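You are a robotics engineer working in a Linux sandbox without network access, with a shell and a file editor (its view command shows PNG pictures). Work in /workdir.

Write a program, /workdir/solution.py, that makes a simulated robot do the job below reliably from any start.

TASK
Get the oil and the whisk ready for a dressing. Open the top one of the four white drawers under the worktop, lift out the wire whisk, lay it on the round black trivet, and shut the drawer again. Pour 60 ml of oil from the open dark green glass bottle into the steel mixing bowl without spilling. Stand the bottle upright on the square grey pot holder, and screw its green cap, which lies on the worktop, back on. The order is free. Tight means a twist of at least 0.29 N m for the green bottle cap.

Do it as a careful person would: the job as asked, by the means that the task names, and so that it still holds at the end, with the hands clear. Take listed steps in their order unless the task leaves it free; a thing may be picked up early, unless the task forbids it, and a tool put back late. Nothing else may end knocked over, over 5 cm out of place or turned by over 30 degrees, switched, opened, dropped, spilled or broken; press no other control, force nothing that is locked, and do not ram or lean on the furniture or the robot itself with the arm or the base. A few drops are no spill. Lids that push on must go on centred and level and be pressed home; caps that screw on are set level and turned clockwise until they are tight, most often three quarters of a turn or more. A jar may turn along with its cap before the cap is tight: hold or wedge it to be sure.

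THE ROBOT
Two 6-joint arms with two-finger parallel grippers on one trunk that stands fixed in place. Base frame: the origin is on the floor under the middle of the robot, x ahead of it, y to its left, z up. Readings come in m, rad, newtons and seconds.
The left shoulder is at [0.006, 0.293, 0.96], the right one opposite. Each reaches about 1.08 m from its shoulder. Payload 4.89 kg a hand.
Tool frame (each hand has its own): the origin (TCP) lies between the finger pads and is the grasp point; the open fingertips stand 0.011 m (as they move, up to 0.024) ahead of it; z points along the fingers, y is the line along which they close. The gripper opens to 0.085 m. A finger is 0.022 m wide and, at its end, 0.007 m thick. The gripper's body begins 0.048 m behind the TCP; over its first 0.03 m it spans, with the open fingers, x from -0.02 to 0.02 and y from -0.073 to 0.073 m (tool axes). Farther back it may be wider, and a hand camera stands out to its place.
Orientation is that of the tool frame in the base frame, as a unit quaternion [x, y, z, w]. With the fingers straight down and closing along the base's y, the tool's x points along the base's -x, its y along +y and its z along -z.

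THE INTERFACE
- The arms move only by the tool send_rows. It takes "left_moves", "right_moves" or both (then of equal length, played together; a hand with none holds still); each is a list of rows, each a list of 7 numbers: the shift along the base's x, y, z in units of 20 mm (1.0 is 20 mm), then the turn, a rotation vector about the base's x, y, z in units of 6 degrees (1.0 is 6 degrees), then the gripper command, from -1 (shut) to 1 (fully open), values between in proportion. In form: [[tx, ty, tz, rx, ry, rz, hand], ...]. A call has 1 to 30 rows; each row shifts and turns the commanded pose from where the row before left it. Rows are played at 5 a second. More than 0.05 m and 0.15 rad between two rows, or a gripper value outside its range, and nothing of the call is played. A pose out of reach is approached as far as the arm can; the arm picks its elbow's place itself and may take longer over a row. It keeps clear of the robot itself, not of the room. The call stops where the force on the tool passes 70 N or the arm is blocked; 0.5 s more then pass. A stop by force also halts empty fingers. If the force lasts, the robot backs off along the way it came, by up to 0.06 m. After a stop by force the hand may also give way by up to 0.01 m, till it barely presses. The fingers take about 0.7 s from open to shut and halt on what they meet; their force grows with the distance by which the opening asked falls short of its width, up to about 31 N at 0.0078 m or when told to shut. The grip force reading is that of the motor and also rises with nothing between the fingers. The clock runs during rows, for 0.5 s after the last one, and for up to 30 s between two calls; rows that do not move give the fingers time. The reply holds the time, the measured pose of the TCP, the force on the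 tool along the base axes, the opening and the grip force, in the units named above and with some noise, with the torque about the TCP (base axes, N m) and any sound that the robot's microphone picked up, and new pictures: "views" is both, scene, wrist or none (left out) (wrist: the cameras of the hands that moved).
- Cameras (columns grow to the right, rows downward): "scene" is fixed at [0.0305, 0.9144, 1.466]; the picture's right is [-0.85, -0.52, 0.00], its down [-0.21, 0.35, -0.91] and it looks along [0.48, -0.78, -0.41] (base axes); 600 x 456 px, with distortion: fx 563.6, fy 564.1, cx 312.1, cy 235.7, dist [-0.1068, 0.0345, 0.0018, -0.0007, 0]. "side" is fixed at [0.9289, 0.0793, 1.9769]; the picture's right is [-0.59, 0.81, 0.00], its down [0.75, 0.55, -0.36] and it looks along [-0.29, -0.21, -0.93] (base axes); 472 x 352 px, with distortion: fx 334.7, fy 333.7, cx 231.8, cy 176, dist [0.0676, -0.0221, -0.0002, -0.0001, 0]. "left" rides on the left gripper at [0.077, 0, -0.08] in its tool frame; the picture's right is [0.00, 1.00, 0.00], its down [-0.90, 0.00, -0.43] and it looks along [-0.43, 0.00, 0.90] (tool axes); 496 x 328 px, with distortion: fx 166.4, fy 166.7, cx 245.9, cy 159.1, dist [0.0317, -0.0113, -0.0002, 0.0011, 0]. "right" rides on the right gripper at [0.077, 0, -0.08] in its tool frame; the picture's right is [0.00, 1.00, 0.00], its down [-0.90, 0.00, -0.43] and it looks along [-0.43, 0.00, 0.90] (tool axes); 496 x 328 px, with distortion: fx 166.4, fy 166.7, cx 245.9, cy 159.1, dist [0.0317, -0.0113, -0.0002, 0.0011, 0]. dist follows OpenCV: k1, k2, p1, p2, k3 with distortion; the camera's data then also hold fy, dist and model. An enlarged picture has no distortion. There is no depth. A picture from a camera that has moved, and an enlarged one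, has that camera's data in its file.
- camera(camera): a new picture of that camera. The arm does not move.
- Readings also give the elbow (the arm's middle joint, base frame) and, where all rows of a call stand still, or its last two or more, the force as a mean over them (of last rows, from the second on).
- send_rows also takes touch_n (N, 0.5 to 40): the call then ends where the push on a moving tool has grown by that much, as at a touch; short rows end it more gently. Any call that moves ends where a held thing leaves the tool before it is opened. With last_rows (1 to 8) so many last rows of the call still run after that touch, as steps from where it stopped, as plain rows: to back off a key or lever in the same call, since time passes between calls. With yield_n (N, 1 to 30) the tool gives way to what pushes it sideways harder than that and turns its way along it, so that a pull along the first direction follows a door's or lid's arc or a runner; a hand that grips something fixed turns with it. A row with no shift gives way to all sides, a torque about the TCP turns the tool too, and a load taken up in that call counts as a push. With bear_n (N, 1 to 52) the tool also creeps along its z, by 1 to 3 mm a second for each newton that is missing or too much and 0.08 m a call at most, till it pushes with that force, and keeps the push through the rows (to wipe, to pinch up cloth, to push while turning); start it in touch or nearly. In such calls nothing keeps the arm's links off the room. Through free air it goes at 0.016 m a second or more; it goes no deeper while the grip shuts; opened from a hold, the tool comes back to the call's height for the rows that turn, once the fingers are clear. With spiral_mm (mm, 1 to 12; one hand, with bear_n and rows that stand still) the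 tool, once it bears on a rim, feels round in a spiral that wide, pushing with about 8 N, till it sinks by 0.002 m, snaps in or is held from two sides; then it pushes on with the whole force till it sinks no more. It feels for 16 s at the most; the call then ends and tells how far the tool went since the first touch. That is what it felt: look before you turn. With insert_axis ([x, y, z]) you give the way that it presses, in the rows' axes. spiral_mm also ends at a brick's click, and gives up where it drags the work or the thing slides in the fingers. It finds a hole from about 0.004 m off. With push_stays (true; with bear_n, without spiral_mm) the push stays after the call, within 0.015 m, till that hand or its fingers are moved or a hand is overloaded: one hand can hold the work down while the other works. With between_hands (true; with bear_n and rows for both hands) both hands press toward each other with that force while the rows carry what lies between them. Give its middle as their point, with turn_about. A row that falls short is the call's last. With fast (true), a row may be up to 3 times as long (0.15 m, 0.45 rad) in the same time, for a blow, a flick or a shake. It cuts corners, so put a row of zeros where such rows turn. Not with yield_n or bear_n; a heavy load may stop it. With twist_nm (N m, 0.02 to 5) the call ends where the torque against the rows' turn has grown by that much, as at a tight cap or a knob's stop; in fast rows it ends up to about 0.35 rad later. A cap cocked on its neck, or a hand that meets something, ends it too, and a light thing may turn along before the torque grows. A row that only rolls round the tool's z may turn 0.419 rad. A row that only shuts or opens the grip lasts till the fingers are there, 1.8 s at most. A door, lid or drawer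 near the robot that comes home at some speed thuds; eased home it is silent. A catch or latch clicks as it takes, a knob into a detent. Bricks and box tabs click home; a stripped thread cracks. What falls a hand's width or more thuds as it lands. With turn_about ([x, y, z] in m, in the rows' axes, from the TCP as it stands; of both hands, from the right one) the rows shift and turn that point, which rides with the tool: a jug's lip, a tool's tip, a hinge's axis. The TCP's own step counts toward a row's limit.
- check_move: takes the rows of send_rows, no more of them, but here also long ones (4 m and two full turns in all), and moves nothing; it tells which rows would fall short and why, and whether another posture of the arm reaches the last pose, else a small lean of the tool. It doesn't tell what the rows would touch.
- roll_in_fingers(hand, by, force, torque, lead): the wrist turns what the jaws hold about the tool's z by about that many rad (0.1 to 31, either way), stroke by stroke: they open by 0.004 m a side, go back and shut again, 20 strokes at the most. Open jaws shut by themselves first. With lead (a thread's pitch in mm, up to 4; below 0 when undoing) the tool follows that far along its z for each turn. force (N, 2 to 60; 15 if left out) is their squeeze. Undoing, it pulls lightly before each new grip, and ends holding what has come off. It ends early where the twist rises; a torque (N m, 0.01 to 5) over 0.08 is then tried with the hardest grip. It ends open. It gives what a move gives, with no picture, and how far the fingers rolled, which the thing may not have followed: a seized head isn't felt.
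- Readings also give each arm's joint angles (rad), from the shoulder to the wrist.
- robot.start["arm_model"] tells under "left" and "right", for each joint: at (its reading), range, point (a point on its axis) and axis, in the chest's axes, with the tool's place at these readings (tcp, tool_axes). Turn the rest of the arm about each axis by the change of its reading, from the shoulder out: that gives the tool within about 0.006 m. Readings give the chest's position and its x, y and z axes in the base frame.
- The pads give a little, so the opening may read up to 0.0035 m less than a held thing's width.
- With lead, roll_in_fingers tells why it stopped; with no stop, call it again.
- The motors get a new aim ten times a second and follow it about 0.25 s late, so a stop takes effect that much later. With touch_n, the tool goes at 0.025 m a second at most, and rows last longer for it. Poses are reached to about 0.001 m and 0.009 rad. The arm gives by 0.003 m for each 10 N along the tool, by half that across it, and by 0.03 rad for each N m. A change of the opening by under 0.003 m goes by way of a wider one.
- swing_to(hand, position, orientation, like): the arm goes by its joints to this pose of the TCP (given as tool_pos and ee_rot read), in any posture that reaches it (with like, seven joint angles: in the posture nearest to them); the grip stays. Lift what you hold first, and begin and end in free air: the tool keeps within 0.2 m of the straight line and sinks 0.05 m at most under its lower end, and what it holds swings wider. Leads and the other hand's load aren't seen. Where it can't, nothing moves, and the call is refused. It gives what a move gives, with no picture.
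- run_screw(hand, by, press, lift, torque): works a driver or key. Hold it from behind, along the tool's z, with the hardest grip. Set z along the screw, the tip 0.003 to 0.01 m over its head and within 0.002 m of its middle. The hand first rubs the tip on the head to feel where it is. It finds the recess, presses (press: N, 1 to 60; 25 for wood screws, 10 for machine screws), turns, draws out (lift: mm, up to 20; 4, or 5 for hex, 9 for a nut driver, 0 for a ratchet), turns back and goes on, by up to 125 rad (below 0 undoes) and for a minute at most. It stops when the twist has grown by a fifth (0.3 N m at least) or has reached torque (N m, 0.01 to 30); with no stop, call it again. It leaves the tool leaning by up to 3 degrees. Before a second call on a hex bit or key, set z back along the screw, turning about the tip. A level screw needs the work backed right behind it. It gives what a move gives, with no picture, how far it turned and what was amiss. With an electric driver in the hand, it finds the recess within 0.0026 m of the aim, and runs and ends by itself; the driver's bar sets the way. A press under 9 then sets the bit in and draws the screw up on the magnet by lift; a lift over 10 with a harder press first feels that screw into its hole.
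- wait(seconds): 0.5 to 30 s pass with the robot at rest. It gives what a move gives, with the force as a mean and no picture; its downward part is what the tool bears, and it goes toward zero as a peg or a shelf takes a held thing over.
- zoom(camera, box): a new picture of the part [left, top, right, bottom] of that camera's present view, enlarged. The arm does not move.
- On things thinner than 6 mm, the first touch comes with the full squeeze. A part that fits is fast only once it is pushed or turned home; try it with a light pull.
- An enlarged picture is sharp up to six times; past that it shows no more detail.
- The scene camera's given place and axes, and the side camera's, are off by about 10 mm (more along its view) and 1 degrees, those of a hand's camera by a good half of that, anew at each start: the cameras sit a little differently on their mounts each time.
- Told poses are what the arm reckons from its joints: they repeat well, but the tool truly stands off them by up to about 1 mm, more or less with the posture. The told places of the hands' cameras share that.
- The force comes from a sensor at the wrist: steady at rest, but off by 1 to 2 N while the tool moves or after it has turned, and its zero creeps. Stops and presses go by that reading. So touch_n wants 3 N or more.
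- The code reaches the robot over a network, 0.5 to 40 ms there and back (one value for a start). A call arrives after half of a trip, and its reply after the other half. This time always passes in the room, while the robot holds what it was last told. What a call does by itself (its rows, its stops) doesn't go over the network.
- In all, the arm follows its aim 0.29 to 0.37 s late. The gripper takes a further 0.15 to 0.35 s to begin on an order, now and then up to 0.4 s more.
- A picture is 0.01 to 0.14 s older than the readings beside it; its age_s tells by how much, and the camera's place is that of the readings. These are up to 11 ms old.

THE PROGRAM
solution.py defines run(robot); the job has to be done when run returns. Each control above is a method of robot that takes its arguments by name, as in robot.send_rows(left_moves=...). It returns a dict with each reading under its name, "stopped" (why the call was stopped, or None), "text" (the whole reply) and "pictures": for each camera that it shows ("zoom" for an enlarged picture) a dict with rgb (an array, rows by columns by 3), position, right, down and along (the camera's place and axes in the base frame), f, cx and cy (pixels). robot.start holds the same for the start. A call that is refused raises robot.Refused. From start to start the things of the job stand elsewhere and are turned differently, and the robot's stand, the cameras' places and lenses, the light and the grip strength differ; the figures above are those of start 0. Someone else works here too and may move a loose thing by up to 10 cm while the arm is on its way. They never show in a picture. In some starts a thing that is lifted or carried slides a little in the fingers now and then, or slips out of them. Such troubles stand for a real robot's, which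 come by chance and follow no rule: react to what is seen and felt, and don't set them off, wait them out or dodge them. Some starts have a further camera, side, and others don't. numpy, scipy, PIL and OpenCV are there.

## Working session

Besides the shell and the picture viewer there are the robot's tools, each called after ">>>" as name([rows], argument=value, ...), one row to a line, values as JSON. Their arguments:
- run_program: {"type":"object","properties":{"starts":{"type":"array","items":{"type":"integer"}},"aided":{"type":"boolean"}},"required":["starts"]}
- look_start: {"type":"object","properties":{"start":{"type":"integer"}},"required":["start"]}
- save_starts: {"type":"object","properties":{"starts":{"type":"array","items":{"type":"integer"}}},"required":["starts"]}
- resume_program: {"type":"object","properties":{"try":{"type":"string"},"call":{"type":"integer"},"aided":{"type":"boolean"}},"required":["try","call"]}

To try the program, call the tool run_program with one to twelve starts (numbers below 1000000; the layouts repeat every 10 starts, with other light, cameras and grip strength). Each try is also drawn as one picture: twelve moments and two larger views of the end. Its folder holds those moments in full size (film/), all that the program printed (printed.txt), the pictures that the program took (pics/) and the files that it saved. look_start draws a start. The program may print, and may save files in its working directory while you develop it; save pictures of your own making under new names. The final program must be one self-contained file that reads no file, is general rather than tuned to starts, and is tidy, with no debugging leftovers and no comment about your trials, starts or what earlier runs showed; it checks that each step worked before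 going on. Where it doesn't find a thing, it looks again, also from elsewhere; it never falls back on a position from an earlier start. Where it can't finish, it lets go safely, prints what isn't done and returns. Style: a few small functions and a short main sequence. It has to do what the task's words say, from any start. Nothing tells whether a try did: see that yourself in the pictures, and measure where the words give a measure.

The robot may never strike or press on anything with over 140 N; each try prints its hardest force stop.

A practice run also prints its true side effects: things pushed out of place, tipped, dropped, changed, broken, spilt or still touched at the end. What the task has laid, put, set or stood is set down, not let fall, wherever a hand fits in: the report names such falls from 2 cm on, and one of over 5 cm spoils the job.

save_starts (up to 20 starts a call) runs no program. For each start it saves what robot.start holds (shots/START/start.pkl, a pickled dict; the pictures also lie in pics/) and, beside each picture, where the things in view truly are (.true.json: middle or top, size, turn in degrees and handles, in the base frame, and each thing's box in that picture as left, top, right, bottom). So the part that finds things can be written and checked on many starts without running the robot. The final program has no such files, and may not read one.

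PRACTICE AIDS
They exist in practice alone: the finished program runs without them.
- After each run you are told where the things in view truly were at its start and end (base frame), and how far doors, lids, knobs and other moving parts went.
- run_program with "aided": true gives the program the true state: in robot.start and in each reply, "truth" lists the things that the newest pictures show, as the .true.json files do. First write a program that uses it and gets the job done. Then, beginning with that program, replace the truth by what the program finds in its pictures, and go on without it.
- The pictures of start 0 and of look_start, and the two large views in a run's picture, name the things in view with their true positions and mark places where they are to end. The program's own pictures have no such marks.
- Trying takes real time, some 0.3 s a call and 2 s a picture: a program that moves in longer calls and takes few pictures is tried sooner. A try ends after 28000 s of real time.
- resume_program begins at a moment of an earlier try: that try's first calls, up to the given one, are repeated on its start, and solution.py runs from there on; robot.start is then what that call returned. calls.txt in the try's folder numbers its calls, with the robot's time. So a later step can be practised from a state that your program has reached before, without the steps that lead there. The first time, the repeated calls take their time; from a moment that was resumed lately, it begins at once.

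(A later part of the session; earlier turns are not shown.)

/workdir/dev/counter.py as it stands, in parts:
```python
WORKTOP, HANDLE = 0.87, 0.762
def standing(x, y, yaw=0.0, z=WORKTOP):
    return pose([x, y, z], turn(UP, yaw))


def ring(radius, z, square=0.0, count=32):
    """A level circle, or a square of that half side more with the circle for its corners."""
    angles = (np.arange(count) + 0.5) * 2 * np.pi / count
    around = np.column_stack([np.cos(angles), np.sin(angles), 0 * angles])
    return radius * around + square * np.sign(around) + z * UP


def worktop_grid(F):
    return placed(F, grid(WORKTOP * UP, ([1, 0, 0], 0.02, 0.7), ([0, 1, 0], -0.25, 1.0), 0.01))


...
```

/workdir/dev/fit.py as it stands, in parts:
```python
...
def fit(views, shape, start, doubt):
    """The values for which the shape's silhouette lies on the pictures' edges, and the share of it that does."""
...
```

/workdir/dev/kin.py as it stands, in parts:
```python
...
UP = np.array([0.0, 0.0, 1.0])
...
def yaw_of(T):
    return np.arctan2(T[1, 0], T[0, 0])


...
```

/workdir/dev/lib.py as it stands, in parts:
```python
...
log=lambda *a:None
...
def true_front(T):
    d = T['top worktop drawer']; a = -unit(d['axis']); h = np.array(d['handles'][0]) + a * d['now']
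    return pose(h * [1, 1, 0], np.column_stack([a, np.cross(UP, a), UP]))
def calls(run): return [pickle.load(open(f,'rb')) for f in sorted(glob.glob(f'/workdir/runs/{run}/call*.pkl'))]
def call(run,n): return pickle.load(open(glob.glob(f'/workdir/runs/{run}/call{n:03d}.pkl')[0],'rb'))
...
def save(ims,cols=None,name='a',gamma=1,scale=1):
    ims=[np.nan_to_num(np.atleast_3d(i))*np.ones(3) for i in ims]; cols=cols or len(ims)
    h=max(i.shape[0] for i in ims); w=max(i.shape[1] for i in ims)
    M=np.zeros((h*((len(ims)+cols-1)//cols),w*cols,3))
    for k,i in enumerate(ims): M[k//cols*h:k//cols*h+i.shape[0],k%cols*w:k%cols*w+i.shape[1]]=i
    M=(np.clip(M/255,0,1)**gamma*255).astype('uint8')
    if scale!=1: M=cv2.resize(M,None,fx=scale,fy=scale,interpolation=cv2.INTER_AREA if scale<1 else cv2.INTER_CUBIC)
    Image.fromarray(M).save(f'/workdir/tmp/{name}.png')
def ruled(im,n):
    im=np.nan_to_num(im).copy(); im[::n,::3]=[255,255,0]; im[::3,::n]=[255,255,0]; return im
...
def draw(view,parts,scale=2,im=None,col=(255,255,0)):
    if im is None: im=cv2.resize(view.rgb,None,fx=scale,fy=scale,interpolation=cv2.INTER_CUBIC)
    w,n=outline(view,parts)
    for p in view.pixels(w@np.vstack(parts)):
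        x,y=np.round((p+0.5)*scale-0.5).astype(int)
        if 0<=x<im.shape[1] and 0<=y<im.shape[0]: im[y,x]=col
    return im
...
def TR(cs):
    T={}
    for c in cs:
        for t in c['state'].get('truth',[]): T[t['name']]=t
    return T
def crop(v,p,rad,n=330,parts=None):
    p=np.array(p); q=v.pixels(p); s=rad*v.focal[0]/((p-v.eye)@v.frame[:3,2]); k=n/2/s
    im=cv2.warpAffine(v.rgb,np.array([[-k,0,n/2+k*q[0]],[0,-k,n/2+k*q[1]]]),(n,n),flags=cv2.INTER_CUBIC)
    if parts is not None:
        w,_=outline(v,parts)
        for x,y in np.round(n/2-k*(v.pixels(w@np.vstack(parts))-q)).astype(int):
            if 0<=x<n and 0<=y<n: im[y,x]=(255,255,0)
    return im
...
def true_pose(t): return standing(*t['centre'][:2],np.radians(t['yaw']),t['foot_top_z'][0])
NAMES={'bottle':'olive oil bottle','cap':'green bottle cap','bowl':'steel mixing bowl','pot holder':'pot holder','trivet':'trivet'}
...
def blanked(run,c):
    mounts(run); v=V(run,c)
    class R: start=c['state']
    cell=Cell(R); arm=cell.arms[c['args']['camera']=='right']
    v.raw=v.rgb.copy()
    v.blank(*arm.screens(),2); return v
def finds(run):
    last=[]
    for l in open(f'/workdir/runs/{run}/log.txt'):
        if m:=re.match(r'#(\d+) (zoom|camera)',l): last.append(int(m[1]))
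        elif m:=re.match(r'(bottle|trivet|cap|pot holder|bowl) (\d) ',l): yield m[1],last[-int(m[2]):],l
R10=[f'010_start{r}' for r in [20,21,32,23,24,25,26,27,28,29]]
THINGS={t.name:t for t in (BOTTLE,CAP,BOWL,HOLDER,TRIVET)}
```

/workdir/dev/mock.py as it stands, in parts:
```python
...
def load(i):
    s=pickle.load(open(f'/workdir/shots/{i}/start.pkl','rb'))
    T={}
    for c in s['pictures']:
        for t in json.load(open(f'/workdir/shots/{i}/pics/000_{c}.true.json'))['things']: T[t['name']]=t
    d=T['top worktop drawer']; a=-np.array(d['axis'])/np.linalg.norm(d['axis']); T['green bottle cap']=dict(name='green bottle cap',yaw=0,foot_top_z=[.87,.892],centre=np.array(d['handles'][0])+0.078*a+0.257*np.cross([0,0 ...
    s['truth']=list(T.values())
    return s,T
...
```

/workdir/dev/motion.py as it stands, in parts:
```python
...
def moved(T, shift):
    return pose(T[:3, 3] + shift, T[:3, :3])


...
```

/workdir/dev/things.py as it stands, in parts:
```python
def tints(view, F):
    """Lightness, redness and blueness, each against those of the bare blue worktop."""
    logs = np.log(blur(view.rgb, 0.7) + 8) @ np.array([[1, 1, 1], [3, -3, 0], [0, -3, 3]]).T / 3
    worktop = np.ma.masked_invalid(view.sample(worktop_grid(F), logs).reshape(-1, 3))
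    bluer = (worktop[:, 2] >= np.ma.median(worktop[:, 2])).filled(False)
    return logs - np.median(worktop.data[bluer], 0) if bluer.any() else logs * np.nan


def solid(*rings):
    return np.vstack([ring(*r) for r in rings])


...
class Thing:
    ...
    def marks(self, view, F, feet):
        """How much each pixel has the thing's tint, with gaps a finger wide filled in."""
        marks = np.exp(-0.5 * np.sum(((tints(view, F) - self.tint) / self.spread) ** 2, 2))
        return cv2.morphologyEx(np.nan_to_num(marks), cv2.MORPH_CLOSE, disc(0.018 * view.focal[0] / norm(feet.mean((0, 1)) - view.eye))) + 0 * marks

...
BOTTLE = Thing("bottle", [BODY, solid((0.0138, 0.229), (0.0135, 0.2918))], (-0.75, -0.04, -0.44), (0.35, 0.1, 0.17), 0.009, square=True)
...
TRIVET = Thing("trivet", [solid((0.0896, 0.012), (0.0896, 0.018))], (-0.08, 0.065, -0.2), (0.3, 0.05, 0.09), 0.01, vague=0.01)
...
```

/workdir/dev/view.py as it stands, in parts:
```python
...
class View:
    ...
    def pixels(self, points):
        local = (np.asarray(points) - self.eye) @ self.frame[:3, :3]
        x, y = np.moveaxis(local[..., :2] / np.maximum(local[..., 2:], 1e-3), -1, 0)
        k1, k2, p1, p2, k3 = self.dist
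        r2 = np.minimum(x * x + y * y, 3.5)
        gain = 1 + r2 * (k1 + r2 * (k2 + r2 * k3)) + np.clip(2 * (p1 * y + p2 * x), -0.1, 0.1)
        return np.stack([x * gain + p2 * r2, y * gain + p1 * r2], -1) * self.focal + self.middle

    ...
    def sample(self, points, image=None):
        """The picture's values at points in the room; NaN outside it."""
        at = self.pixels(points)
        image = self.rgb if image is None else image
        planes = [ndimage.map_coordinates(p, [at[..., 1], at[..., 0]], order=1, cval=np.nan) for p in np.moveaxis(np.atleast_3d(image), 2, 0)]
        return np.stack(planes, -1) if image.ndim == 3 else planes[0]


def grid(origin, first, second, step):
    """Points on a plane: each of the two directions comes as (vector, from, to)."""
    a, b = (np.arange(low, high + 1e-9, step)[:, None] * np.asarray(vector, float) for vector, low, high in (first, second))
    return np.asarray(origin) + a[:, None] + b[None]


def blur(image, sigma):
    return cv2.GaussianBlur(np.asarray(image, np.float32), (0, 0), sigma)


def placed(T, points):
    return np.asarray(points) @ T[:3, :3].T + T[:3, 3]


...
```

```bash
cd /workdir/dev && cat ../tmp/mocks.txt | grep -v "^moved[^|]*|[0-9]* sim" ; ./lg 011_start39 0 999 130
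```

```text
moved trivet 0.26 -0.15|move_whisk no arm can take the whisk|50 sim 192 cpu 93|
===== survey
#1 2.3 send l 7 [0.4201 0.2999 1.3799] [-0.1 -1.7 1.5] [0.28 0.22 0.06] 0.0852 
#2 3.3 wait l 0 [0.4199 0.2999 1.3798] [-0.2 -1.3 2.2] [0.26 0.27 0.04] 0.0852 
mount 1.0 (array([ 0.0009 -0.0011  0.0023]) array([-0.004  -0.0008  0.0052]))
#6 6.2 send r 10 [0.4202 -0.3003 1.3799] [-0.5 -0.8 -1.2] [0.16 -0.23 0.06] 0.0852 
#7 7.2 wait r 0 [0.4202 -0.3002 1.3799] [-0.8 -0.4 -1.3] [0.12 -0.26 0.01] 0.0852 
mount 1.0 (array([ 0.0014 -0.0017 -0.003 ]) array([-0.0078  0.0035  0.0002]))
front [0.6541 0.2121 0.733 ] 0.63595676 [0.6485 0.2271 0.7862] 0.9944444444444445
#14 11.0 send l 10 [0.4206 0.2996 1.3598] [-1.7 1.5 -0.5] [-0.14 -0.2 -0.17] 0.0852 
#15 13.7 send r 10 [0.4201 -0.2998 1.3598] [1.1 -3.3 -3.5] [0.79 -0.02 0.18] 0.0852 
pot holder 2 0.59 0.48 [0.6365 0.3959 0.8184 0.9273] 0.47
pot holder 2 0.36 0.66 [0.3253 1.2992 0.7494 0.9396] 0.22
pot holder 2 0.25 0.27 [1.1568 0.6717 0.3211 0.9964] 0.12
bottle 2 0.76 0.92 [ 0.4777  0.6928 -0.34    0.9998] 0.42
bowl 2 0.68 1.0 [0.8668 0.7006 0.0961 0.9998] 0.71
trivet 2 0.35 0.39 [0.8256 0.9659 0.1009 0.9751] 0.21
trivet 2 0.33 0.31 [ 0.637   1.2335 -0.0679  0.9709] 0.16
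#38 19.1 send l 5 [0.5414 0.3251 1.2409] [-2.0 2.1 -0.1] [-0.19 -0.23 -0.21] 0.0852 
trivet 2 0.31 0.37 [0.8268 0.9652 0.0607 0.982 ] 0.19
trivet 2 0.21 0.27 [ 0.6469  1.2274 -0.1705  1.001 ] 0.09
#45 21.4 send l 5 [0.4198 0.3004 1.3602] [-1.0 1.5 0.8] [-0.19 -0.06 -0.13] 0.0852 
#46 25.2 send r 15 [0.5833 0.1908 1.2833] [1.7 -4.1 -3.6] [0.9 0.09 0.12] 0.0852 
trivet 2 0.39 0.4 [0.8223 0.9678 0.0406 0.9657] 0.2
trivet 2 0.22 0.28 [ 0.6182  1.2381 -0.0423  0.9877] 0.14
#53 29.6 send r 15 [0.4212 -0.3004 1.3603] [1.8 -4.0 -3.2] [0.81 0.04 0.3] 0.0852 
#54 31.9 send l 8 [0.4377 0.5468 1.2406] [-2.6 3.1 -1.1] [-0.26 -0.32 -0.12] 0.0852 
trivet 2 0.34 0.36 [ 0.8271  0.9702 -0.0095  0.9635] 0.22
trivet 2 0.35 0.3 [ 0.645   1.234  -0.1591  0.9695] 0.18
#61 35.0 send l 8 [0.4196 0.2999 1.3598] [-1.5 1.8 0.1] [-0.2 -0.15 -0.18] 0.0852 
#62 41.6 send r 24 [0.2351 0.4907 1.1565] [1.3 -3.4 -3.7] [0.75 -0.13 0.2] 0.0852 
trivet 2 0.29 0.29 [ 0.8238  0.9705 -0.1362  0.9781] 0.13
TROUBLE the right arm finds no clear way
#67 55.2 send l 2 [0.4199 0.2998 1.3599] [-1.1 1.2 0.2] [-0.13 -0.09 -0.11] 0.0852 
```

```bash
cd /workdir/dev && grep -n "zoom\|camera\|^trivet\|^pot\|^bowl" ../runs/011_start39/log.txt | sed -n 9,40p | cut -c1-80 | tr '\n' ';'; cat >> lib.py <<'E'
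R11=[f'011_start{r}' for r in [30,31,42,33,34,35,36,37,38,39]]
E
python3 - <<'E'
from lib import *
run='011_start39'
T=TR(calls(run)); F=true_front(T)
ims=[]
for n in (32,33):
    v=blanked(run,call(run,n)); m=TRIVET.marks(v,F,worktop_grid(F)); ims+=[v.raw,m*255]
    P=true_pose(T['trivet'])
    print(np.nanmedian(v.sample(placed(P,ring(.06,.018)),tints(v,F)),0), np.nanmedian(v.sample(placed(true_pose(T['pot holder']),ring(.04,.01)),tints(v,F)),0))
save(ims,2,gamma=.7)
E
```

```text
16:#13 zoom right [286   0 496 138];20:#16 zoom left [ 87   0 496 270];21:#17 zoom right [153  41 345 168];22:#18 zoom left [124  22 305 142];23:#19 zoom right [193  68 281 125];24:pot holder 2 0.59 0.48 [0.6365 0.3959 0.8184 0.9273] 0.47;25:#20 zoom left [328 132 433 201];26:#21 zoom right [247 113 330 168];27:pot holder 2 0.36 0.66 [0.3253 1.2992 0.7494 0.9396] 0.22;28:#22 zoom left [149 150 232 205];29:#23 zoom right [137  98 220 153];30:pot holder 2 0.25 0.27 [1.1568 0.6717 0.3211 0.9964] 0.12;31:#24 zoom left [ 87   0 496 270];32:#25 zoom right [153  41 345 168];33:#26 zoom left [239  79 425 202];34:#27 zoom right [230 105 319 164];36:#28 zoom left [ 87   0 496 270];37:#29 zoom right [153  41 345 168];38:#30 zoom left [183 138 287 207];39:#31 zoom right [179 108 262 163];40:bowl 2 0.68 1.0 [0.8668 0.7006 0.0961 0.9998] 0.71;41:#32 zoom left [ 87   0 496 270];42:#33 zoom right [153  41 345 168];43:#34 zoom left [236 149 319 204];44:#35 zoom right [196 108 278 163];45:trivet 2 0.35 0.39 [0.8256 0.9659 0.1009 0.9751] 0.21;46:#36 zoom left [286 154 369 209];47:#37 zoom right [220 115 303 169];48:trivet 2 0.33 0.31 [ 0.637   1.2335 -0.0679  0.9709] 0.16;50:#39 camera left [];51:#40 zoom right [153  41 345 168];52:#41 zoom left [219 145 309 204];[0.0629 0.0374 0.0677] [ 0.8883  0.0498 -0.2006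]
[-0.0998  0.0427 -0.0248] [ 0.9421  0.0459 -0.2022]
```

View /workdir/tmp/a.png

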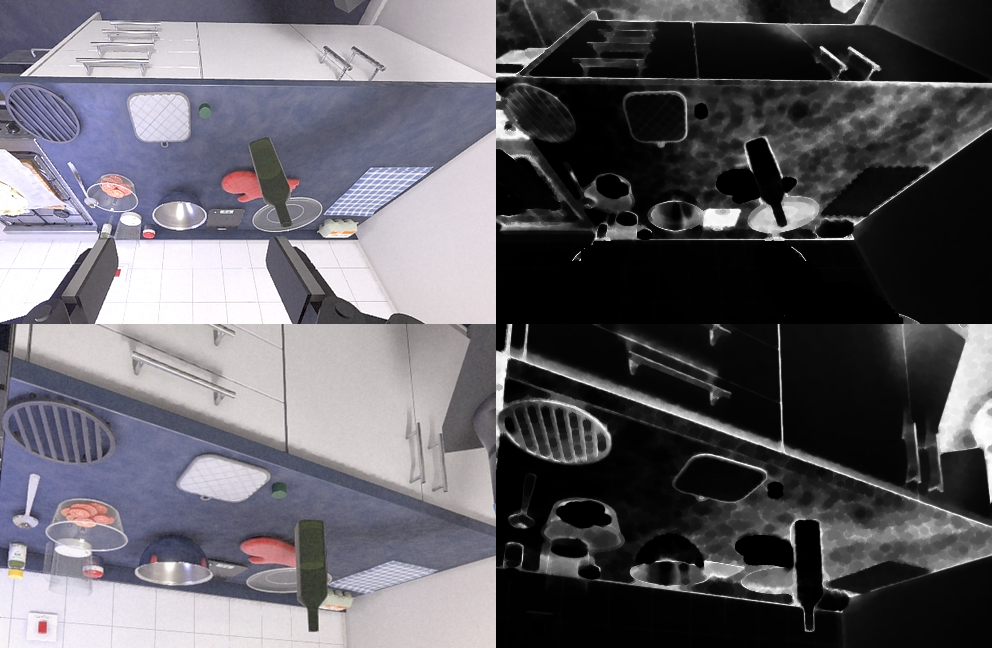

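```bash
cd /workdir/dev && cat > errs.py <<'E'
from lib import *
import sys
pre=sys.argv[1]
for run in sorted(glob.glob(f'/workdir/runs/{pre}_start*')):
    run=os.path.basename(run); out=[]
    T={}
    for name,ns,l in finds(run):
        for n in ns:
            for t in call(run,n)['state'].get('truth',[]): T[t['name']]=t
        x=[float(v) for v in re.findall(r'-?\d+\.\d*',l)]
        t=T.get(NAMES[name])
        if t is None: continue
        e=norm(np.array(x[2:4])-t['centre'][:2])
        q=x[0]*x[1]
        if e>.1 and q<.15: continue
        out.append(f"{name[:3]}#{ns[0]}/{len(ns)} q{q:.2f} e{e*1000:.0f}"+(f" y{(np.degrees(x[4])-t['yaw']+45)%90-45:.0f}" if name in('bottle','pot holder') else ''))
    print(run,' | '.join(out))
E
python3 errs.py 011
```

```text
011_start30 pot#18/2 q0.46 e21 y0 | pot#22/2 q0.26 e950 y6 | bot#26/2 q0.58 e4 y0 | bow#30/2 q0.70 e4 | tri#34/2 q0.44 e2 | pot#53/2 q0.50 e18 y-0 | tri#55/2 q0.44 e2 | tri#67/1 q0.63 e4 | bow#85/2 q0.70 e4 | bot#87/2 q0.53 e4 y-0 | bot#89/2 q0.55 e3 y-0 | bot#92/2 q0.42 e2 y-0 | bot#95/2 q0.38 e2 y0 | bow#101/1 q0.25 e410 | bow#103/1 q0.24 e411 | cap#105/1 q0.71 e3 | pot#106/1 q0.40 e18 y-0 | cap#108/1 q0.71 e3 | pot#109/1 q0.38 e21 y0 | pot#111/1 q0.48 e5 y-0 | bot#124/1 q0.01 e85 y4 | bot#142/1 q0.01 e85 y5
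011_start31 pot#18/2 q0.39 e12 y-1 | pot#22/1 q0.38 e977 y-2 | bot#25/2 q0.46 e3 y-2 | bow#29/2 q0.42 e2 | tri#33/2 q0.44 e1 | tri#35/2 q0.20 e737 | pot#52/2 q0.43 e12 y-1 | tri#54/2 q0.60 e1 | tri#66/1 q0.61 e2 | bow#85/2 q0.44 e2 | bot#87/2 q0.49 e2 y-2 | bot#89/2 q0.48 e2 y-1 | bot#92/2 q0.36 e3 y1 | bot#95/2 q0.29 e3 y0 | bow#100/1 q0.66 e9 | bow#103/1 q0.49 e2 | bow#105/1 q0.58 e2 | cap#166/1 q0.73 e5 | pot#167/1 q0.47 e7 y-0 | pot#169/1 q0.44 e3 y-1 | bot#175/2 q0.50 e1 y5 | bot#177/2 q0.50 e1 y4 | cap#179/2 q0.44 e4 | cap#182/2 q0.47 e4 | bot#190/1 q0.39 e1 y7 | bot#192/1 q0.37 e2 y0 | bot#240/1 q0.47 e1 y1 | cap#241/1 q0.01 e80 | cap#243/1 q0.03 e28 | cap#243/1 q0.03 e38 | cap#245/1 q0.01 e89 | cap#247/1 q0.04 e29 | cap#247/1 q0.04 e25 | cap#250/1 q0.01 e76 | cap#254/1 q0.01 e92 | cap#256/1 q0.02 e33 | cap#256/1 q0.02 e26 | cap#259/1 q0.00 e81 | cap#259/1 q0.00 e77
011_start33 pot#18/2 q0.33 e15 y0 | bot#24/2 q0.48 e2 y2 | bow#28/2 q0.55 e2 | tri#32/2 q0.18 e766 | tri#34/2 q0.47 e3 | pot#51/2 q0.31 e16 y-0 | tri#53/2 q0.45 e3 | tri#66/1 q0.47 e5 | bow#85/2 q0.57 e2 | bot#87/2 q0.50 e2 y2 | bot#89/2 q0.49 e2 y2 | bot#92/1 q0.67 e2 y7 | bow#96/1 q0.76 e3 | bow#100/1 q0.79 e1 | bow#102/1 q0.80 e2 | cap#165/1 q0.70 e2 | pot#166/1 q0.54 e11 y0 | pot#168/1 q0.48 e15 y0 | bot#174/2 q0.42 e3 y-4 | bot#176/2 q0.42 e1 y-4 | cap#178/2 q0.45 e1 | cap#181/2 q0.30 e1 | bot#188/1 q0.59 e0 y-6 | bot#190/1 q0.38 e2 y5
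011_start34 pot#18/2 q0.31 e11 y-0 | pot#22/2 q0.26 e928 y-1 | bot#26/2 q0.51 e3 y5 | bow#30/2 q0.72 e2 | tri#36/2 q0.48 e5 | pot#53/2 q0.32 e14 y-0 | tri#55/2 q0.45 e5 | tri#67/1 q0.66 e2 | bow#86/2 q0.71 e2 | bot#88/2 q0.50 e2 y6 | bot#90/2 q0.53 e2 y4 | bot#93/2 q0.66 e2 y-1 | bot#96/2 q0.68 e0 y-3 | bow#101/1 q0.70 e1 | bow#104/1 q0.73 e1 | bow#106/1 q0.81 e1 | cap#183/1 q0.72 e1 | pot#184/1 q0.46 e15 y-0 | pot#186/1 q0.42 e10 y0 | cap#188/1 q0.72 e1 | pot#189/1 q0.42 e13 y0 | pot#191/1 q0.48 e2 y-0
011_start35 pot#18/2 q0.33 e17 y-0 | bot#24/2 q0.51 e1 y-1 | bow#28/2 q0.67 e2 | tri#34/2 q0.47 e5 | pot#51/2 q0.39 e16 y-0 | tri#53/2 q0.47 e4 | pot#62/2 q0.40 e18 y-0 | tri#64/2 q0.47 e4 | bow#83/2 q0.70 e1 | bot#85/2 q0.48 e2 y-3 | bot#87/2 q0.49 e1 y0 | bot#90/2 q0.65 e2 y2 | bot#93/2 q0.56 e1 y0 | bow#98/1 q0.76 e3 | bow#101/1 q0.61 e0 | bow#103/1 q0.63 e0 | cap#164/1 q0.75 e1 | pot#165/1 q0.61 e22 y-0 | pot#167/1 q0.53 e22 y-0 | bot#173/2 q0.49 e1 y-2 | bot#175/2 q0.48 e1 y-3 | cap#177/2 q0.70 e1 | cap#180/2 q0.74 e1 | bot#188/1 q0.41 e3 y-2 | bot#190/1 q0.48 e4 y12 | bot#192/1 q0.48 e2 y1
011_start36 pot#18/2 q0.34 e16 y0 | bot#24/2 q0.48 e1 y-7 | bow#28/2 q0.54 e2 | tri#34/2 q0.48 e5 | pot#49/2 q0.34 e16 y0 | tri#51/2 q0.49 e5 | pot#67/2 q0.34 e16 y0 | tri#69/2 q0.47 e6 | bow#96/2 q0.58 e3 | bot#98/2 q0.42 e2 y-5 | bot#100/2 q0.42 e2 y-5 | bot#103/2 q0.50 e2 y-4 | bot#106/2 q0.52 e2 y-5 | bow#111/1 q0.72 e4 | bow#127/1 q0.55 e1 | bow#131/1 q0.40 e403 | bow#136/1 q0.21 e402 | bow#137/1 q0.21 e403 | bow#140/1 q0.21 e445 | cap#142/1 q0.73 e1 | pot#143/1 q0.49 e18 y0 | pot#145/1 q0.45 e23 y0 | bot#151/2 q0.52 e2 y0 | bot#153/2 q0.57 e2 y0 | cap#155/2 q0.64 e1 | cap#158/2 q0.55 e0 | bot#166/1 q0.49 e3 y-10 | bot#168/1 q0.32 e2 y1
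011_start37 pot#18/2 q0.27 e14 y0 | pot#20/2 q0.29 e1012 y-23 | bot#24/2 q0.61 e1 y-2 | bow#28/2 q0.45 e2 | tri#34/2 q0.41 e5 | pot#51/2 q0.30 e1013 y-23 | tri#53/2 q0.40 e2 | tri#65/1 q0.34 e7 | bow#84/2 q0.34 e2 | bot#86/2 q0.56 e1 y-2 | bot#88/2 q0.48 e1 y-5 | bot#91/2 q0.50 e1 y-5 | bow#96/1 q0.71 e3 | bow#99/1 q0.72 e1 | bow#101/1 q0.84 e1 | cap#178/1 q0.74 e3 | pot#179/1 q0.33 e1005 y-23 | cap#181/1 q0.74 e2 | pot#182/1 q0.35 e1003 y-25 | bot#184/1 q0.14 e53 y-3 | bot#187/1 q0.06 e91 y-31 | bot#191/1 q0.01 e81 y10 | bot#199/1 q0.17 e102 y-10 | bot#202/1 q0.04 e87 y-42 | bot#206/1 q0.00 e18 y30 | bot#210/1 q0.01 e73 y42
011_start38 pot#18/2 q0.38 e17 y-0 | pot#20/2 q0.24 e945 y-1 | bot#26/2 q0.51 e3 y-5 | bow#30/2 q0.54 e1 | tri#34/2 q0.15 e764 | tri#36/2 q0.40 e0 | pot#53/2 q0.34 e18 y0 | tri#55/2 q0.36 e1 | pot#64/2 q0.36 e17 y-0 | tri#66/2 q0.38 e1 | bow#84/2 q0.58 e1 | bot#86/2 q0.61 e3 y-7 | bot#88/2 q0.54 e2 y-4 | bow#92/2 q0.64 e2 | bot#94/2 q0.58 e2 y-3 | bot#96/2 q0.58 e3 y-5 | bot#99/2 q0.67 e1 y1 | bot#102/2 q0.61 e1 y5 | pot#107/1 q0.52 e17 y0 | pot#109/1 q0.45 e17 y0 | bot#115/2 q0.48 e3 y-9 | bot#118/2 q0.45 e3 y-3 | bot#121/2 q0.44 e2 y2 | bow#126/1 q0.49 e5 | bow#130/1 q0.16 e428 | bow#134/1 q0.67 e2 | bow#138/1 q0.22 e424 | bow#139/1 q0.32 e4 | cap#215/1 q0.74 e4 | pot#216/1 q0.37 e21 y-0 | pot#218/1 q0.37 e4 y-0 | cap#220/1 q0.68 e3 | pot#221/1 q0.42 e5 y-0 | pot#223/1 q0.39 e5 y-0 | bot#229/2 q0.46 e2 y5 | bot#231/2 q0.48 e2 y3 | cap#233/2 q0.37 e4 | cap#236/2 q0.25 e4 | bot#243/1 q0.61 e2 y1 | bot#245/1 q0.37 e3 y-1
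011_start39 pot#18/2 q0.28 e14 y-0 | pot#20/2 q0.24 e945 y-4 | bot#26/2 q0.70 e2 y1 | bow#30/2 q0.68 e2 | tri#49/2 q0.16 e800
011_start42 pot#18/2 q0.51 e14 y-0 | bot#22/2 q0.56 e2 y-1 | bow#26/2 q0.64 e2 | tri#30/2 q0.51 e2 | pot#56/2 q0.42 e14 y-0 | tri#58/2 q0.47 e2 | tri#71/1 q0.63 e7 | bow#97/2 q0.56 e2 | bot#99/2 q0.61 e2 y-1 | bot#101/2 q0.51 e3 y-2 | bot#104/2 q0.51 e2 y-5 | bot#107/2 q0.55 e1 y-2 | bow#112/1 q0.71 e2 | bow#115/1 q0.76 e3 | bow#117/1 q0.75 e1 | cap#180/1 q0.74 e1 | pot#181/1 q0.74 e16 y-0 | pot#183/1 q0.76 e2 y-0 | cap#185/1 q0.70 e1 | pot#186/1 q0.68 e2 y-1 | pot#188/1 q0.69 e9 y-0 | bot#194/2 q0.47 e4 y1 | bot#196/2 q0.50 e3 y3 | cap#198/2 q0.37 e3 | cap#201/2 q0.42 e2 | bot#210/1 q0.41 e3 y14 | bot#212/1 q0.55 e5 y-12 | cap#213/1 q0.01 e13 | cap#213/1 q0.04 e28 | cap#216/1 q0.06 e78 | cap#218/1 q0.02 e15 | cap#218/1 q0.04 e26 | cap#223/1 q0.02 e19 | cap#223/1 q0.05 e26 | cap#227/1 q0.01 e73 | cap#231/1 q0.02 e22 | cap#231/1 q0.03 e27
```

```bash
cd /workdir/dev && python3 - <<'E'
from lib import *
ims=[]
for run,n in [('011_start30',109),('011_start30',111),('011_start42',181),('011_start42',183),('011_start35',165),('011_start36',145),('011_start34',189),('011_start34',191)]:
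    c=call(run,n); v=blanked(run,c); T=TR([c]); t=T['pot holder']; print(run,t['size'],t['centre'],t['yaw'])
    g=placed(true_pose(t),grid(.009*UP,([1,0,0],-.11,.11),([0,1,0],-.11,.11),.001))
    ims.append(ruled(v.sample(g,v.raw),110))
save(ims,4)
E
```

```text
011_start30 [0.162, 0.171, 0.012] [0.814, -0.15, 0.876] -142.0
011_start30 [0.162, 0.171, 0.012] [0.814, -0.15, 0.876] -142.0
011_start42 [0.162, 0.171, 0.012] [0.8, -0.13, 0.876] -90.0
011_start42 [0.162, 0.171, 0.012] [0.8, -0.13, 0.876] -90.0
011_start35 [0.162, 0.171, 0.012] [0.741, 0.129, 0.876] 159.0
011_start36 [0.162, 0.171, 0.012] [0.789, 0.093, 0.876] 125.0
011_start34 [0.162, 0.171, 0.012] [0.728, 0.261, 0.876] -45.0
011_start34 [0.162, 0.171, 0.012] [0.728, 0.261, 0.876] -45.0
```

View /workdir/tmp/a.png

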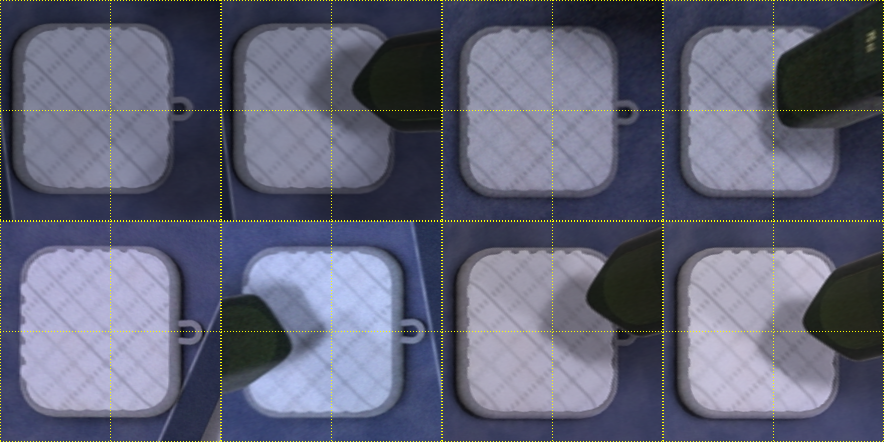

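```bash
cd /workdir/dev && cat >> lib.py <<'E'
def show_finds(items,cols=3,scale=.66,gamma=.7):
    ims=[]
    for run,n0 in items:
        for name,ns,l in finds(run):
            if ns[0]!=n0: continue
            x=[float(v) for v in re.findall(r'-?\d+\.\d*',l)]
            for n in ns:
                c=call(run,n); v=blanked(run,c); v.rgb=np.where(np.isnan(v.rgb),v.raw*[1,.6,.6]+[30,0,0],v.rgb).astype('float32')
                t=TR([c]).get(NAMES[name]); z=t['foot_top_z'][0] if t and t['foot_top_z'][0]<.89 else WORKTOP
                ims.append(draw(v,[placed(standing(*x[2:5],z),x[5]*p) for p in THINGS[name].parts],1))
            break
    save(ims,cols,gamma=gamma,scale=scale)
E
python3 - <<'E'
from lib import *
show_finds([('011_start30',109),('011_start30',111),('011_start42',183),('011_start34',191),('011_start30',101),('011_start36',131)],2,1)
E
```

```text
(no output)
```

View /workdir/tmp/a.png

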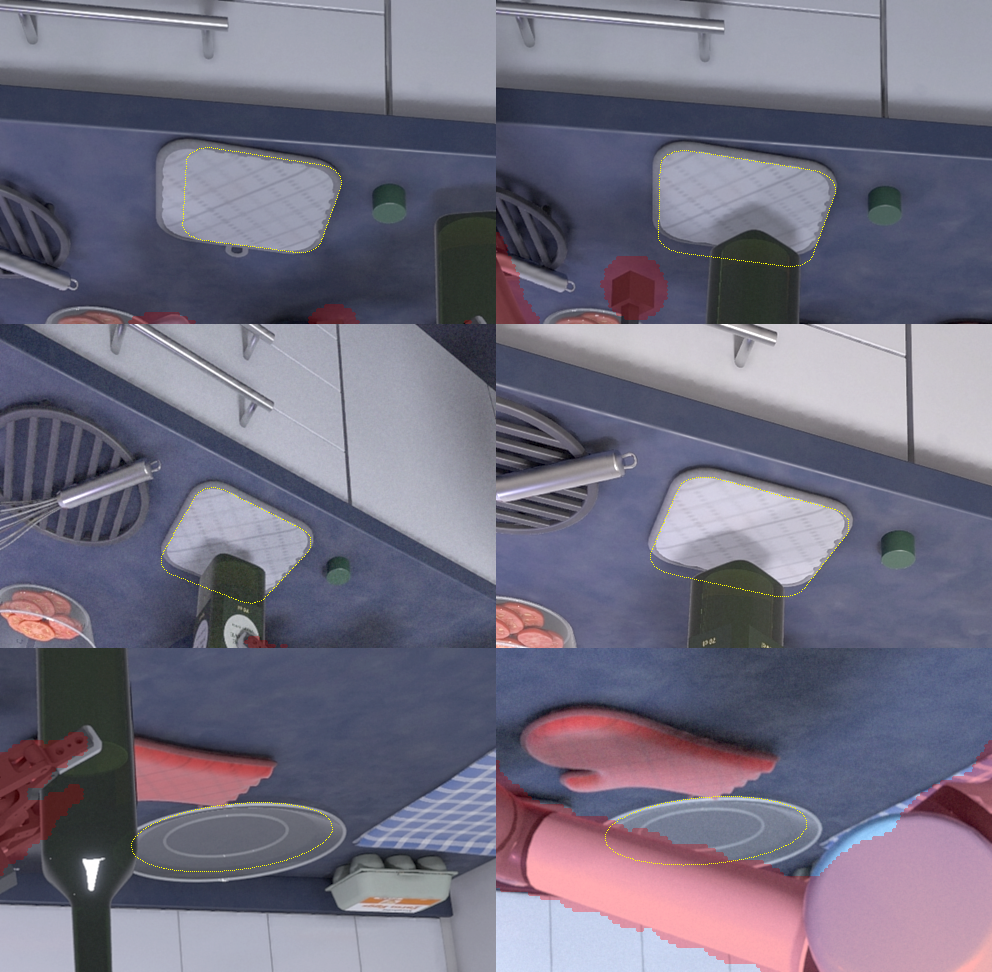

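```bash
cd /workdir/dev && cat > mkdata.py <<'E'
from lib import *
# survey overviews (both arms, parked) and close views for each thing
D={}
for run in R10+R11:
    fs=list(finds(run)); T0=TR([call(run,n) for _,ns,_ in fs[:12] for n in ns if n<50]); F=true_front(T0)
    L=[l for l in open(f'/workdir/runs/{run}/log.txt') if l.startswith('front')][-1]; x=[float(v) for v in re.findall(r'-?\d+\.\d*',L)][4:7]; F=standing(*x,z=0)
    over=[int(m[1]) for l in open(f'/workdir/runs/{run}/log.txt') if (m:=re.match(r'#(\d+) (zoom|camera)',l)) and int(m[1])>15][:2]
    close=[]
    for name,ns,l in fs:
        t=TR([call(run,n) for n in ns]).get(NAMES[name])
        x=[float(v) for v in re.findall(r'-?\d+\.\d*',l.split('[')[1])]
        if t and norm(np.array(x[:2])-t['centre'][:2])<.06 and t['foot_top_z'][0]<.885 and (not close or close[-1][1]!=ns): close.append((name,ns,t))
    D[run]=dict(F=F,T=T0,over=over,close=close); print(run,over,len(close))
pickle.dump(D,open('/workdir/tmp/data11.pkl','wb'))
E
python3 mkdata.py | tr '\n' ';'; python3 - <<'E'
from lib import *
D=pickle.load(open('/workdir/tmp/data11.pkl','rb')); ims=[]
for run,d in D.items():
    for n in d['over']:
        v=blanked(run,call(run,n)); v.rgb=v.raw
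        ims.append(crop(v,d['T']['trivet']['centre'],.14,120))
save(ims,8,gamma=.7)
E
```

```text
010_start20 [16, 17] 45;010_start21 [16, 17] 47;010_start32 [16, 17] 35;010_start23 [16, 17] 45;010_start24 [16, 17] 52;010_start25 [16, 17] 31;010_start26 [16, 17] 35;010_start27 [16, 17] 46;010_start28 [16, 17] 41;010_start29 [16, 17] 43;011_start30 [16, 17] 17;011_start31 [16, 17] 24;011_start42 [16, 17] 26;011_start33 [16, 17] 21;011_start34 [16, 17] 21;011_start35 [16, 17] 25;011_start36 [16, 17] 22;011_start37 [16, 17] 15;011_start38 [16, 17] 35;011_start39 [16, 17] 3;
```

View /workdir/tmp/a.png

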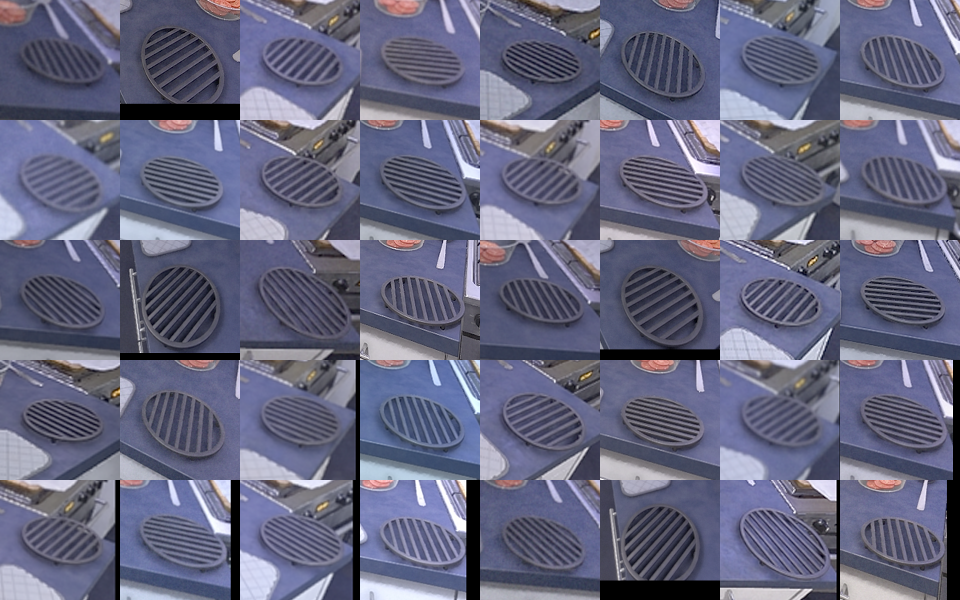

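```bash
cd /workdir/dev && cat > t.py <<'E'
from lib import *
import lib,time
D=pickle.load(open('/workdir/tmp/data11.pkl','rb'))
def tints(view, F):
    logs = np.log(blur(view.rgb, 0.7) + 8) @ np.array([[1, 1, 1], [3, -3, 0], [0, -3, 3]]).T / 3
    points=worktop_grid(F)[:40:2,::2].reshape(-1,3)
    values=view.sample(points,logs); seen=np.isfinite(values[:,0])
    if seen.sum()<20: return logs*np.nan
    at,values=view.pixels(points[seen]),values[seen]
    terms=lambda x,y: np.polynomial.polynomial.polyvander2d(x/250-1,y/250-.66,[2,2])[...,[0,1,2,3,4,6]]
    A=terms(*at.T)
    ref=np.median(values[values[:,2]>=np.median(values[:,2])],0)
    for k in range(4):
        w=np.exp(-.5*np.sum(((values-ref)/[.25,.06,.1])**2,1))
        c=np.linalg.solve(A.T*w@A+np.diag([1e-6]+[.002*w.sum()+1e-6]*5),A.T*w@values); ref=A@c
    rows,cols=np.indices(logs.shape[:2])
    return logs-np.clip(terms(cols,rows)@c,*np.percentile(ref[w>=.5*w.max()],[3,97],axis=0))
if __name__=='__main__':
  for name,f in (('old',lib.tints),('new',tints)):
    S={k:[] for k in ('bars','gaps','holder','cap','bottle','bowl','bare')}
    for run,d in D.items():
        for n in d['over']:
            v=blanked(run,call(run,n)); t=f(v,d['F']); T=d['T']
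            g=lambda nm,r,z:(lambda s:s[np.isfinite(s[:,0])])(v.sample(placed(true_pose(T[NAMES[nm]]),np.vstack([ring(r*k,z,count=60) for k in (.3,.6,.8,1)])),t))
            s=g('trivet',.08,.018); o=np.argsort(s[:,0]); S['gaps'].append(np.median(s[o[:60]],0)); o=np.argsort(s[:,2]); S['bars'].append(np.median(s[o[:60]],0))
            S['bare'].append(np.median(g('trivet',.115,0)[-60:],0))
            for k,nm,r,z in (('holder','pot holder',.05,.01),('cap','cap',.008,.018),('bottle','bottle',.015,.18),('bowl','bowl',.09,.105)):
                if NAMES[nm] in T and len(s:=g(nm,r,z)): S[k].append(np.median(s,0))
    print(name)
    for k,s in S.items(): print(' ',k,np.mean(s,0).round(2),np.std(s,0).round(3),np.min(s,0).round(2),np.max(s,0).round(2))
E
python3 t.py
```

```text
old
  bars [ 0.07  0.07 -0.11] [0.068 0.011 0.04 ] [-0.08  0.05 -0.19] [ 0.21  0.09 -0.01]
  gaps [-0.35  0.05  0.01] [0.155 0.022 0.049] [-0.75 -0.   -0.09] [-0.08  0.09  0.1 ]
  holder [ 0.89  0.05 -0.21] [0.035 0.005 0.026] [ 0.79  0.04 -0.35] [ 0.94  0.06 -0.17]
  cap [ 0.1  -0.24 -0.39] [0.057 0.024 0.062] [ 0.02 -0.29 -0.48] [ 0.22 -0.19 -0.25]
  bottle [-0.76 -0.03 -0.41] [0.058 0.028 0.059] [-0.86 -0.08 -0.55] [-0.58  0.02 -0.28]
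  bowl [ 0.5   0.08 -0.26] [0.075 0.006 0.017] [ 0.22  0.06 -0.29] [ 0.6   0.09 -0.21]
  bare [0.17 0.02 0.04] [0.052 0.013 0.022] [ 0.07 -0.   -0.  ] [0.31 0.05 0.09]
new
  bars [-0.1   0.05 -0.17] [0.091 0.011 0.034] [-0.28  0.03 -0.25] [ 0.04  0.07 -0.11]
  gaps [-0.52  0.03 -0.05] [0.125 0.018 0.044] [-0.87 -0.   -0.15] [-0.34  0.08  0.03]
  holder [ 0.8   0.05 -0.23] [0.076 0.011 0.029] [ 0.66  0.02 -0.38] [ 0.94  0.06 -0.19]
  cap [ 0.04 -0.23 -0.39] [0.042 0.023 0.062] [-0.03 -0.29 -0.45] [ 0.11 -0.19 -0.25]
  bottle [-0.7  -0.03 -0.39] [0.064 0.027 0.056] [-0.85 -0.09 -0.51] [-0.6   0.02 -0.24]
  bowl [ 0.52  0.07 -0.3 ] [0.109 0.011 0.03 ] [ 0.17  0.05 -0.37] [ 0.68  0.09 -0.24]
  bare [ 0.01  0.   -0.01] [0.031 0.007 0.029] [-0.07 -0.01 -0.1 ] [0.09 0.02 0.02]
```

```bash
cd /workdir/dev && python3 - <<'E'
from lib import *
show_finds([('011_start42',210),('011_start42',212),('011_start38',115),('011_start35',190),('011_start36',166)],2,1,.6)
E
```

```text
(no output)
```

View /workdir/tmp/a.png

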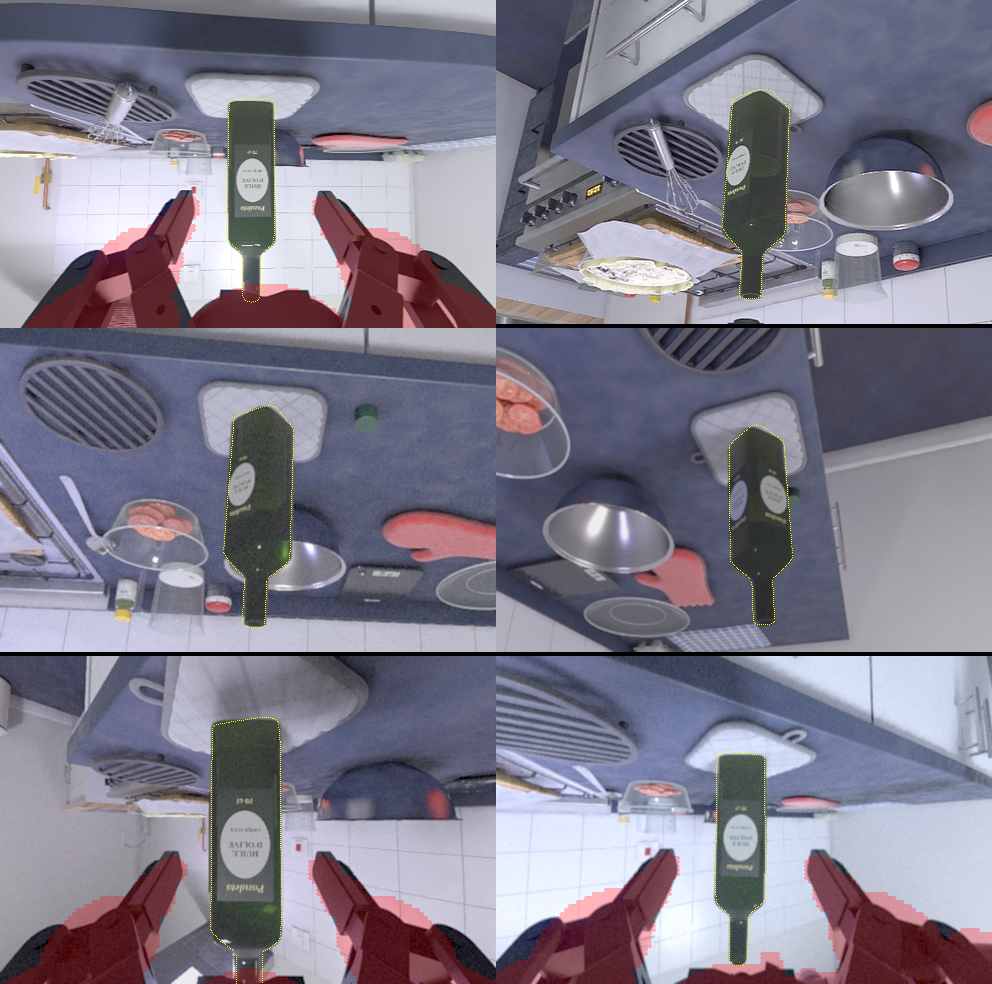

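```bash
cd /workdir/dev && python3 - <<'E'
from lib import *
D=pickle.load(open('/workdir/tmp/data11.pkl','rb'))
A=[];H=[]
for run,d in list(D.items())[10:]:
    r=[];h=[]
    for name,ns,t in d['close']:
        vs=[blanked(run,call(run,n)) for n in ns]; P=true_pose(t)
        if name=='bottle' and len(vs)==2:
            def shape(x):
                half,rad,top,neck=x[2:6]
                return [placed(moved(P,[x[0],x[1],0]),p) for p in (solid((rad,0.002,half-rad),(rad,top,half-rad),(0.0254,0.2085,0.0072),(0.0157,.229)),solid((neck,.229),(neck,x[6])))]
            x,s=fit(vs,shape,[0,0,.0345,.014,.2007,.0138,.2918],[.002,.002,.001,.003,.002,.001,.001]); x,s=fit(vs,shape,x,[.002,.002,.001,.003,.002,.001,.001]); r.append([*x*1000,s]); size=t['size']
        if name=='pot holder' and len(vs)==2:
            def shape(x):
                a=ring(x[4],0); a=a+np.sign(a)*[x[2]-x[4],x[3]-x[4],0]
                return [placed(P,np.vstack([a+x[5]*UP,a+x[6]*UP])+[x[0],x[1],0])]
            x=[0,-.016,.083,.077,.03,.003,.008]
            for k in range(2): x,s=fit(vs,shape,x,[.003,.003,.002,.002,.004,.001,.001])
            h.append([*x*1000,s])
    print(run,size,np.median(r,0).round(1),np.median(h,0).round(1))
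E
```

```text
011_start30 [0.07, 0.07, 0.292] [ -0.6   3.1  33.   12.1 202.8  13.  291.6   1. ] [ -0.7 -17.7  84.5  75.5  34.9   5.2   8.5   0.9]
011_start31 [0.07, 0.07, 0.292] [  0.9  -0.2  33.8  13.7 201.9  13.5 290.5   0.8] [ -2.5 -14.7  84.   75.6  34.1   4.7   6.7   0.7]
011_start42 [0.07, 0.07, 0.292] [  0.2  -1.4  32.9  12.5 205.4  13.2 291.8   0.9] [  0.1 -16.2  85.8  81.1  38.7   6.1   8.3   0.8]
011_start33 [0.07, 0.07, 0.292] [ -2.4   0.2  34.3  16.1 204.5  13.  295.9   0.9] [ -1.  -14.3  82.3  75.   34.    1.7   9.1   0.8]
011_start34 [0.07, 0.07, 0.292] [ -0.4  -2.7  32.5  10.3 203.5  13.4 291.6   0.9] [ -0.1 -15.8  81.3  74.   23.7   1.9  10.3   0.7]
011_start35 [0.07, 0.07, 0.292] [  0.   -0.   33.8  13.6 202.1  12.7 292.8   0.8] [ -2.8 -17.3  83.9  77.5  34.3   0.9   6.3   0.8]
011_start36 [0.07, 0.07, 0.292] [ -1.1   0.   33.2  12.3 201.7  13.4 292.    0.7] [ -1.6 -13.4  82.   74.6  29.4   0.7   9.8   0.8]
011_start37 [0.07, 0.07, 0.292] [ -0.7   0.8  34.3  13.8 203.2  13.3 291.4   0.9] [  3.  -12.8  82.1  75.7  34.7  -0.5   6.9   0.9]
011_start38 [0.07, 0.07, 0.292] [ -1.3  -0.6  33.7  13.3 202.1  13.2 291.4   0.9] [ -1.  -15.7  83.   75.5  35.    3.6   7.1   0.9]
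011_start39 [0.07, 0.07, 0.292] [ -0.1  -1.4  32.6   6.7 203.6  12.9 291.7   0.9] [  0.  -16.1  85.6  76.8  38.6   5.6   7.2   0.8]
```

```bash
cd /workdir/dev && python3 - <<'E'
from lib import *
D=pickle.load(open('/workdir/tmp/data11.pkl','rb')); ims=[]
for run,n in [('011_start42',210),('011_start42',212),('011_start35',190),('011_start36',166)]:
    name,ns,t=[c for c in D[run]['close'] if c[1][0]==n][0]
    vs=[blanked(run,call(run,n)) for n in ns]; P=true_pose(t); z=P[2,3]
    shape = lambda values: [placed(standing(*values[:3], z=z), part) for part in BOTTLE.parts]
    o=[]
    for dy in range(-20,21,10):
        x,s=fit(vs,shape,[*P[:2,3],yaw_of(P)+np.radians(dy)],[.004,.004,.1]); o.append(f"{np.degrees(x[2]-yaw_of(P)):.0f} {((x[:2]-P[:2,3])*1000).round(0)} {s:.2f}")
    print(run,z,o)
    ims.append(crop(vs[0],P[:3,3]+.03*UP,.06,330,shape([*P[:2,3],yaw_of(P)])))
save(ims,2,gamma=.6)
E
```

```text
011_start42 0.879 ['-23 [-1.  1.] 0.53', '-8 [ 2. -3.] 0.65', '11 [-5.  1.] 0.76', '15 [-2.  1.] 0.75', '16 [-2.  1.] 0.74']
011_start42 0.879 ['-13 [-2. -2.] 0.73', '-3 [-1. -4.] 0.85', '-1 [-1. -4.] 0.84', '1 [-1. -4.] 0.82', '20 [-2. -2.] 0.65']
011_start35 0.879 ['-16 [ 0. -2.] 0.76', '-1 [-2.  1.] 0.93', '-0 [-2.  1.] 0.93', '9 [-1. -0.] 0.47', '21 [1. 1.] 0.65']
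011_start36 0.879 ['-12 [ 0. -3.] 0.69', '-11 [ 0. -3.] 0.68', '-10 [ 1. -3.] 0.68', '12 [-3.  1.] 0.54', '31 [ 1. -2.] 0.57']
```

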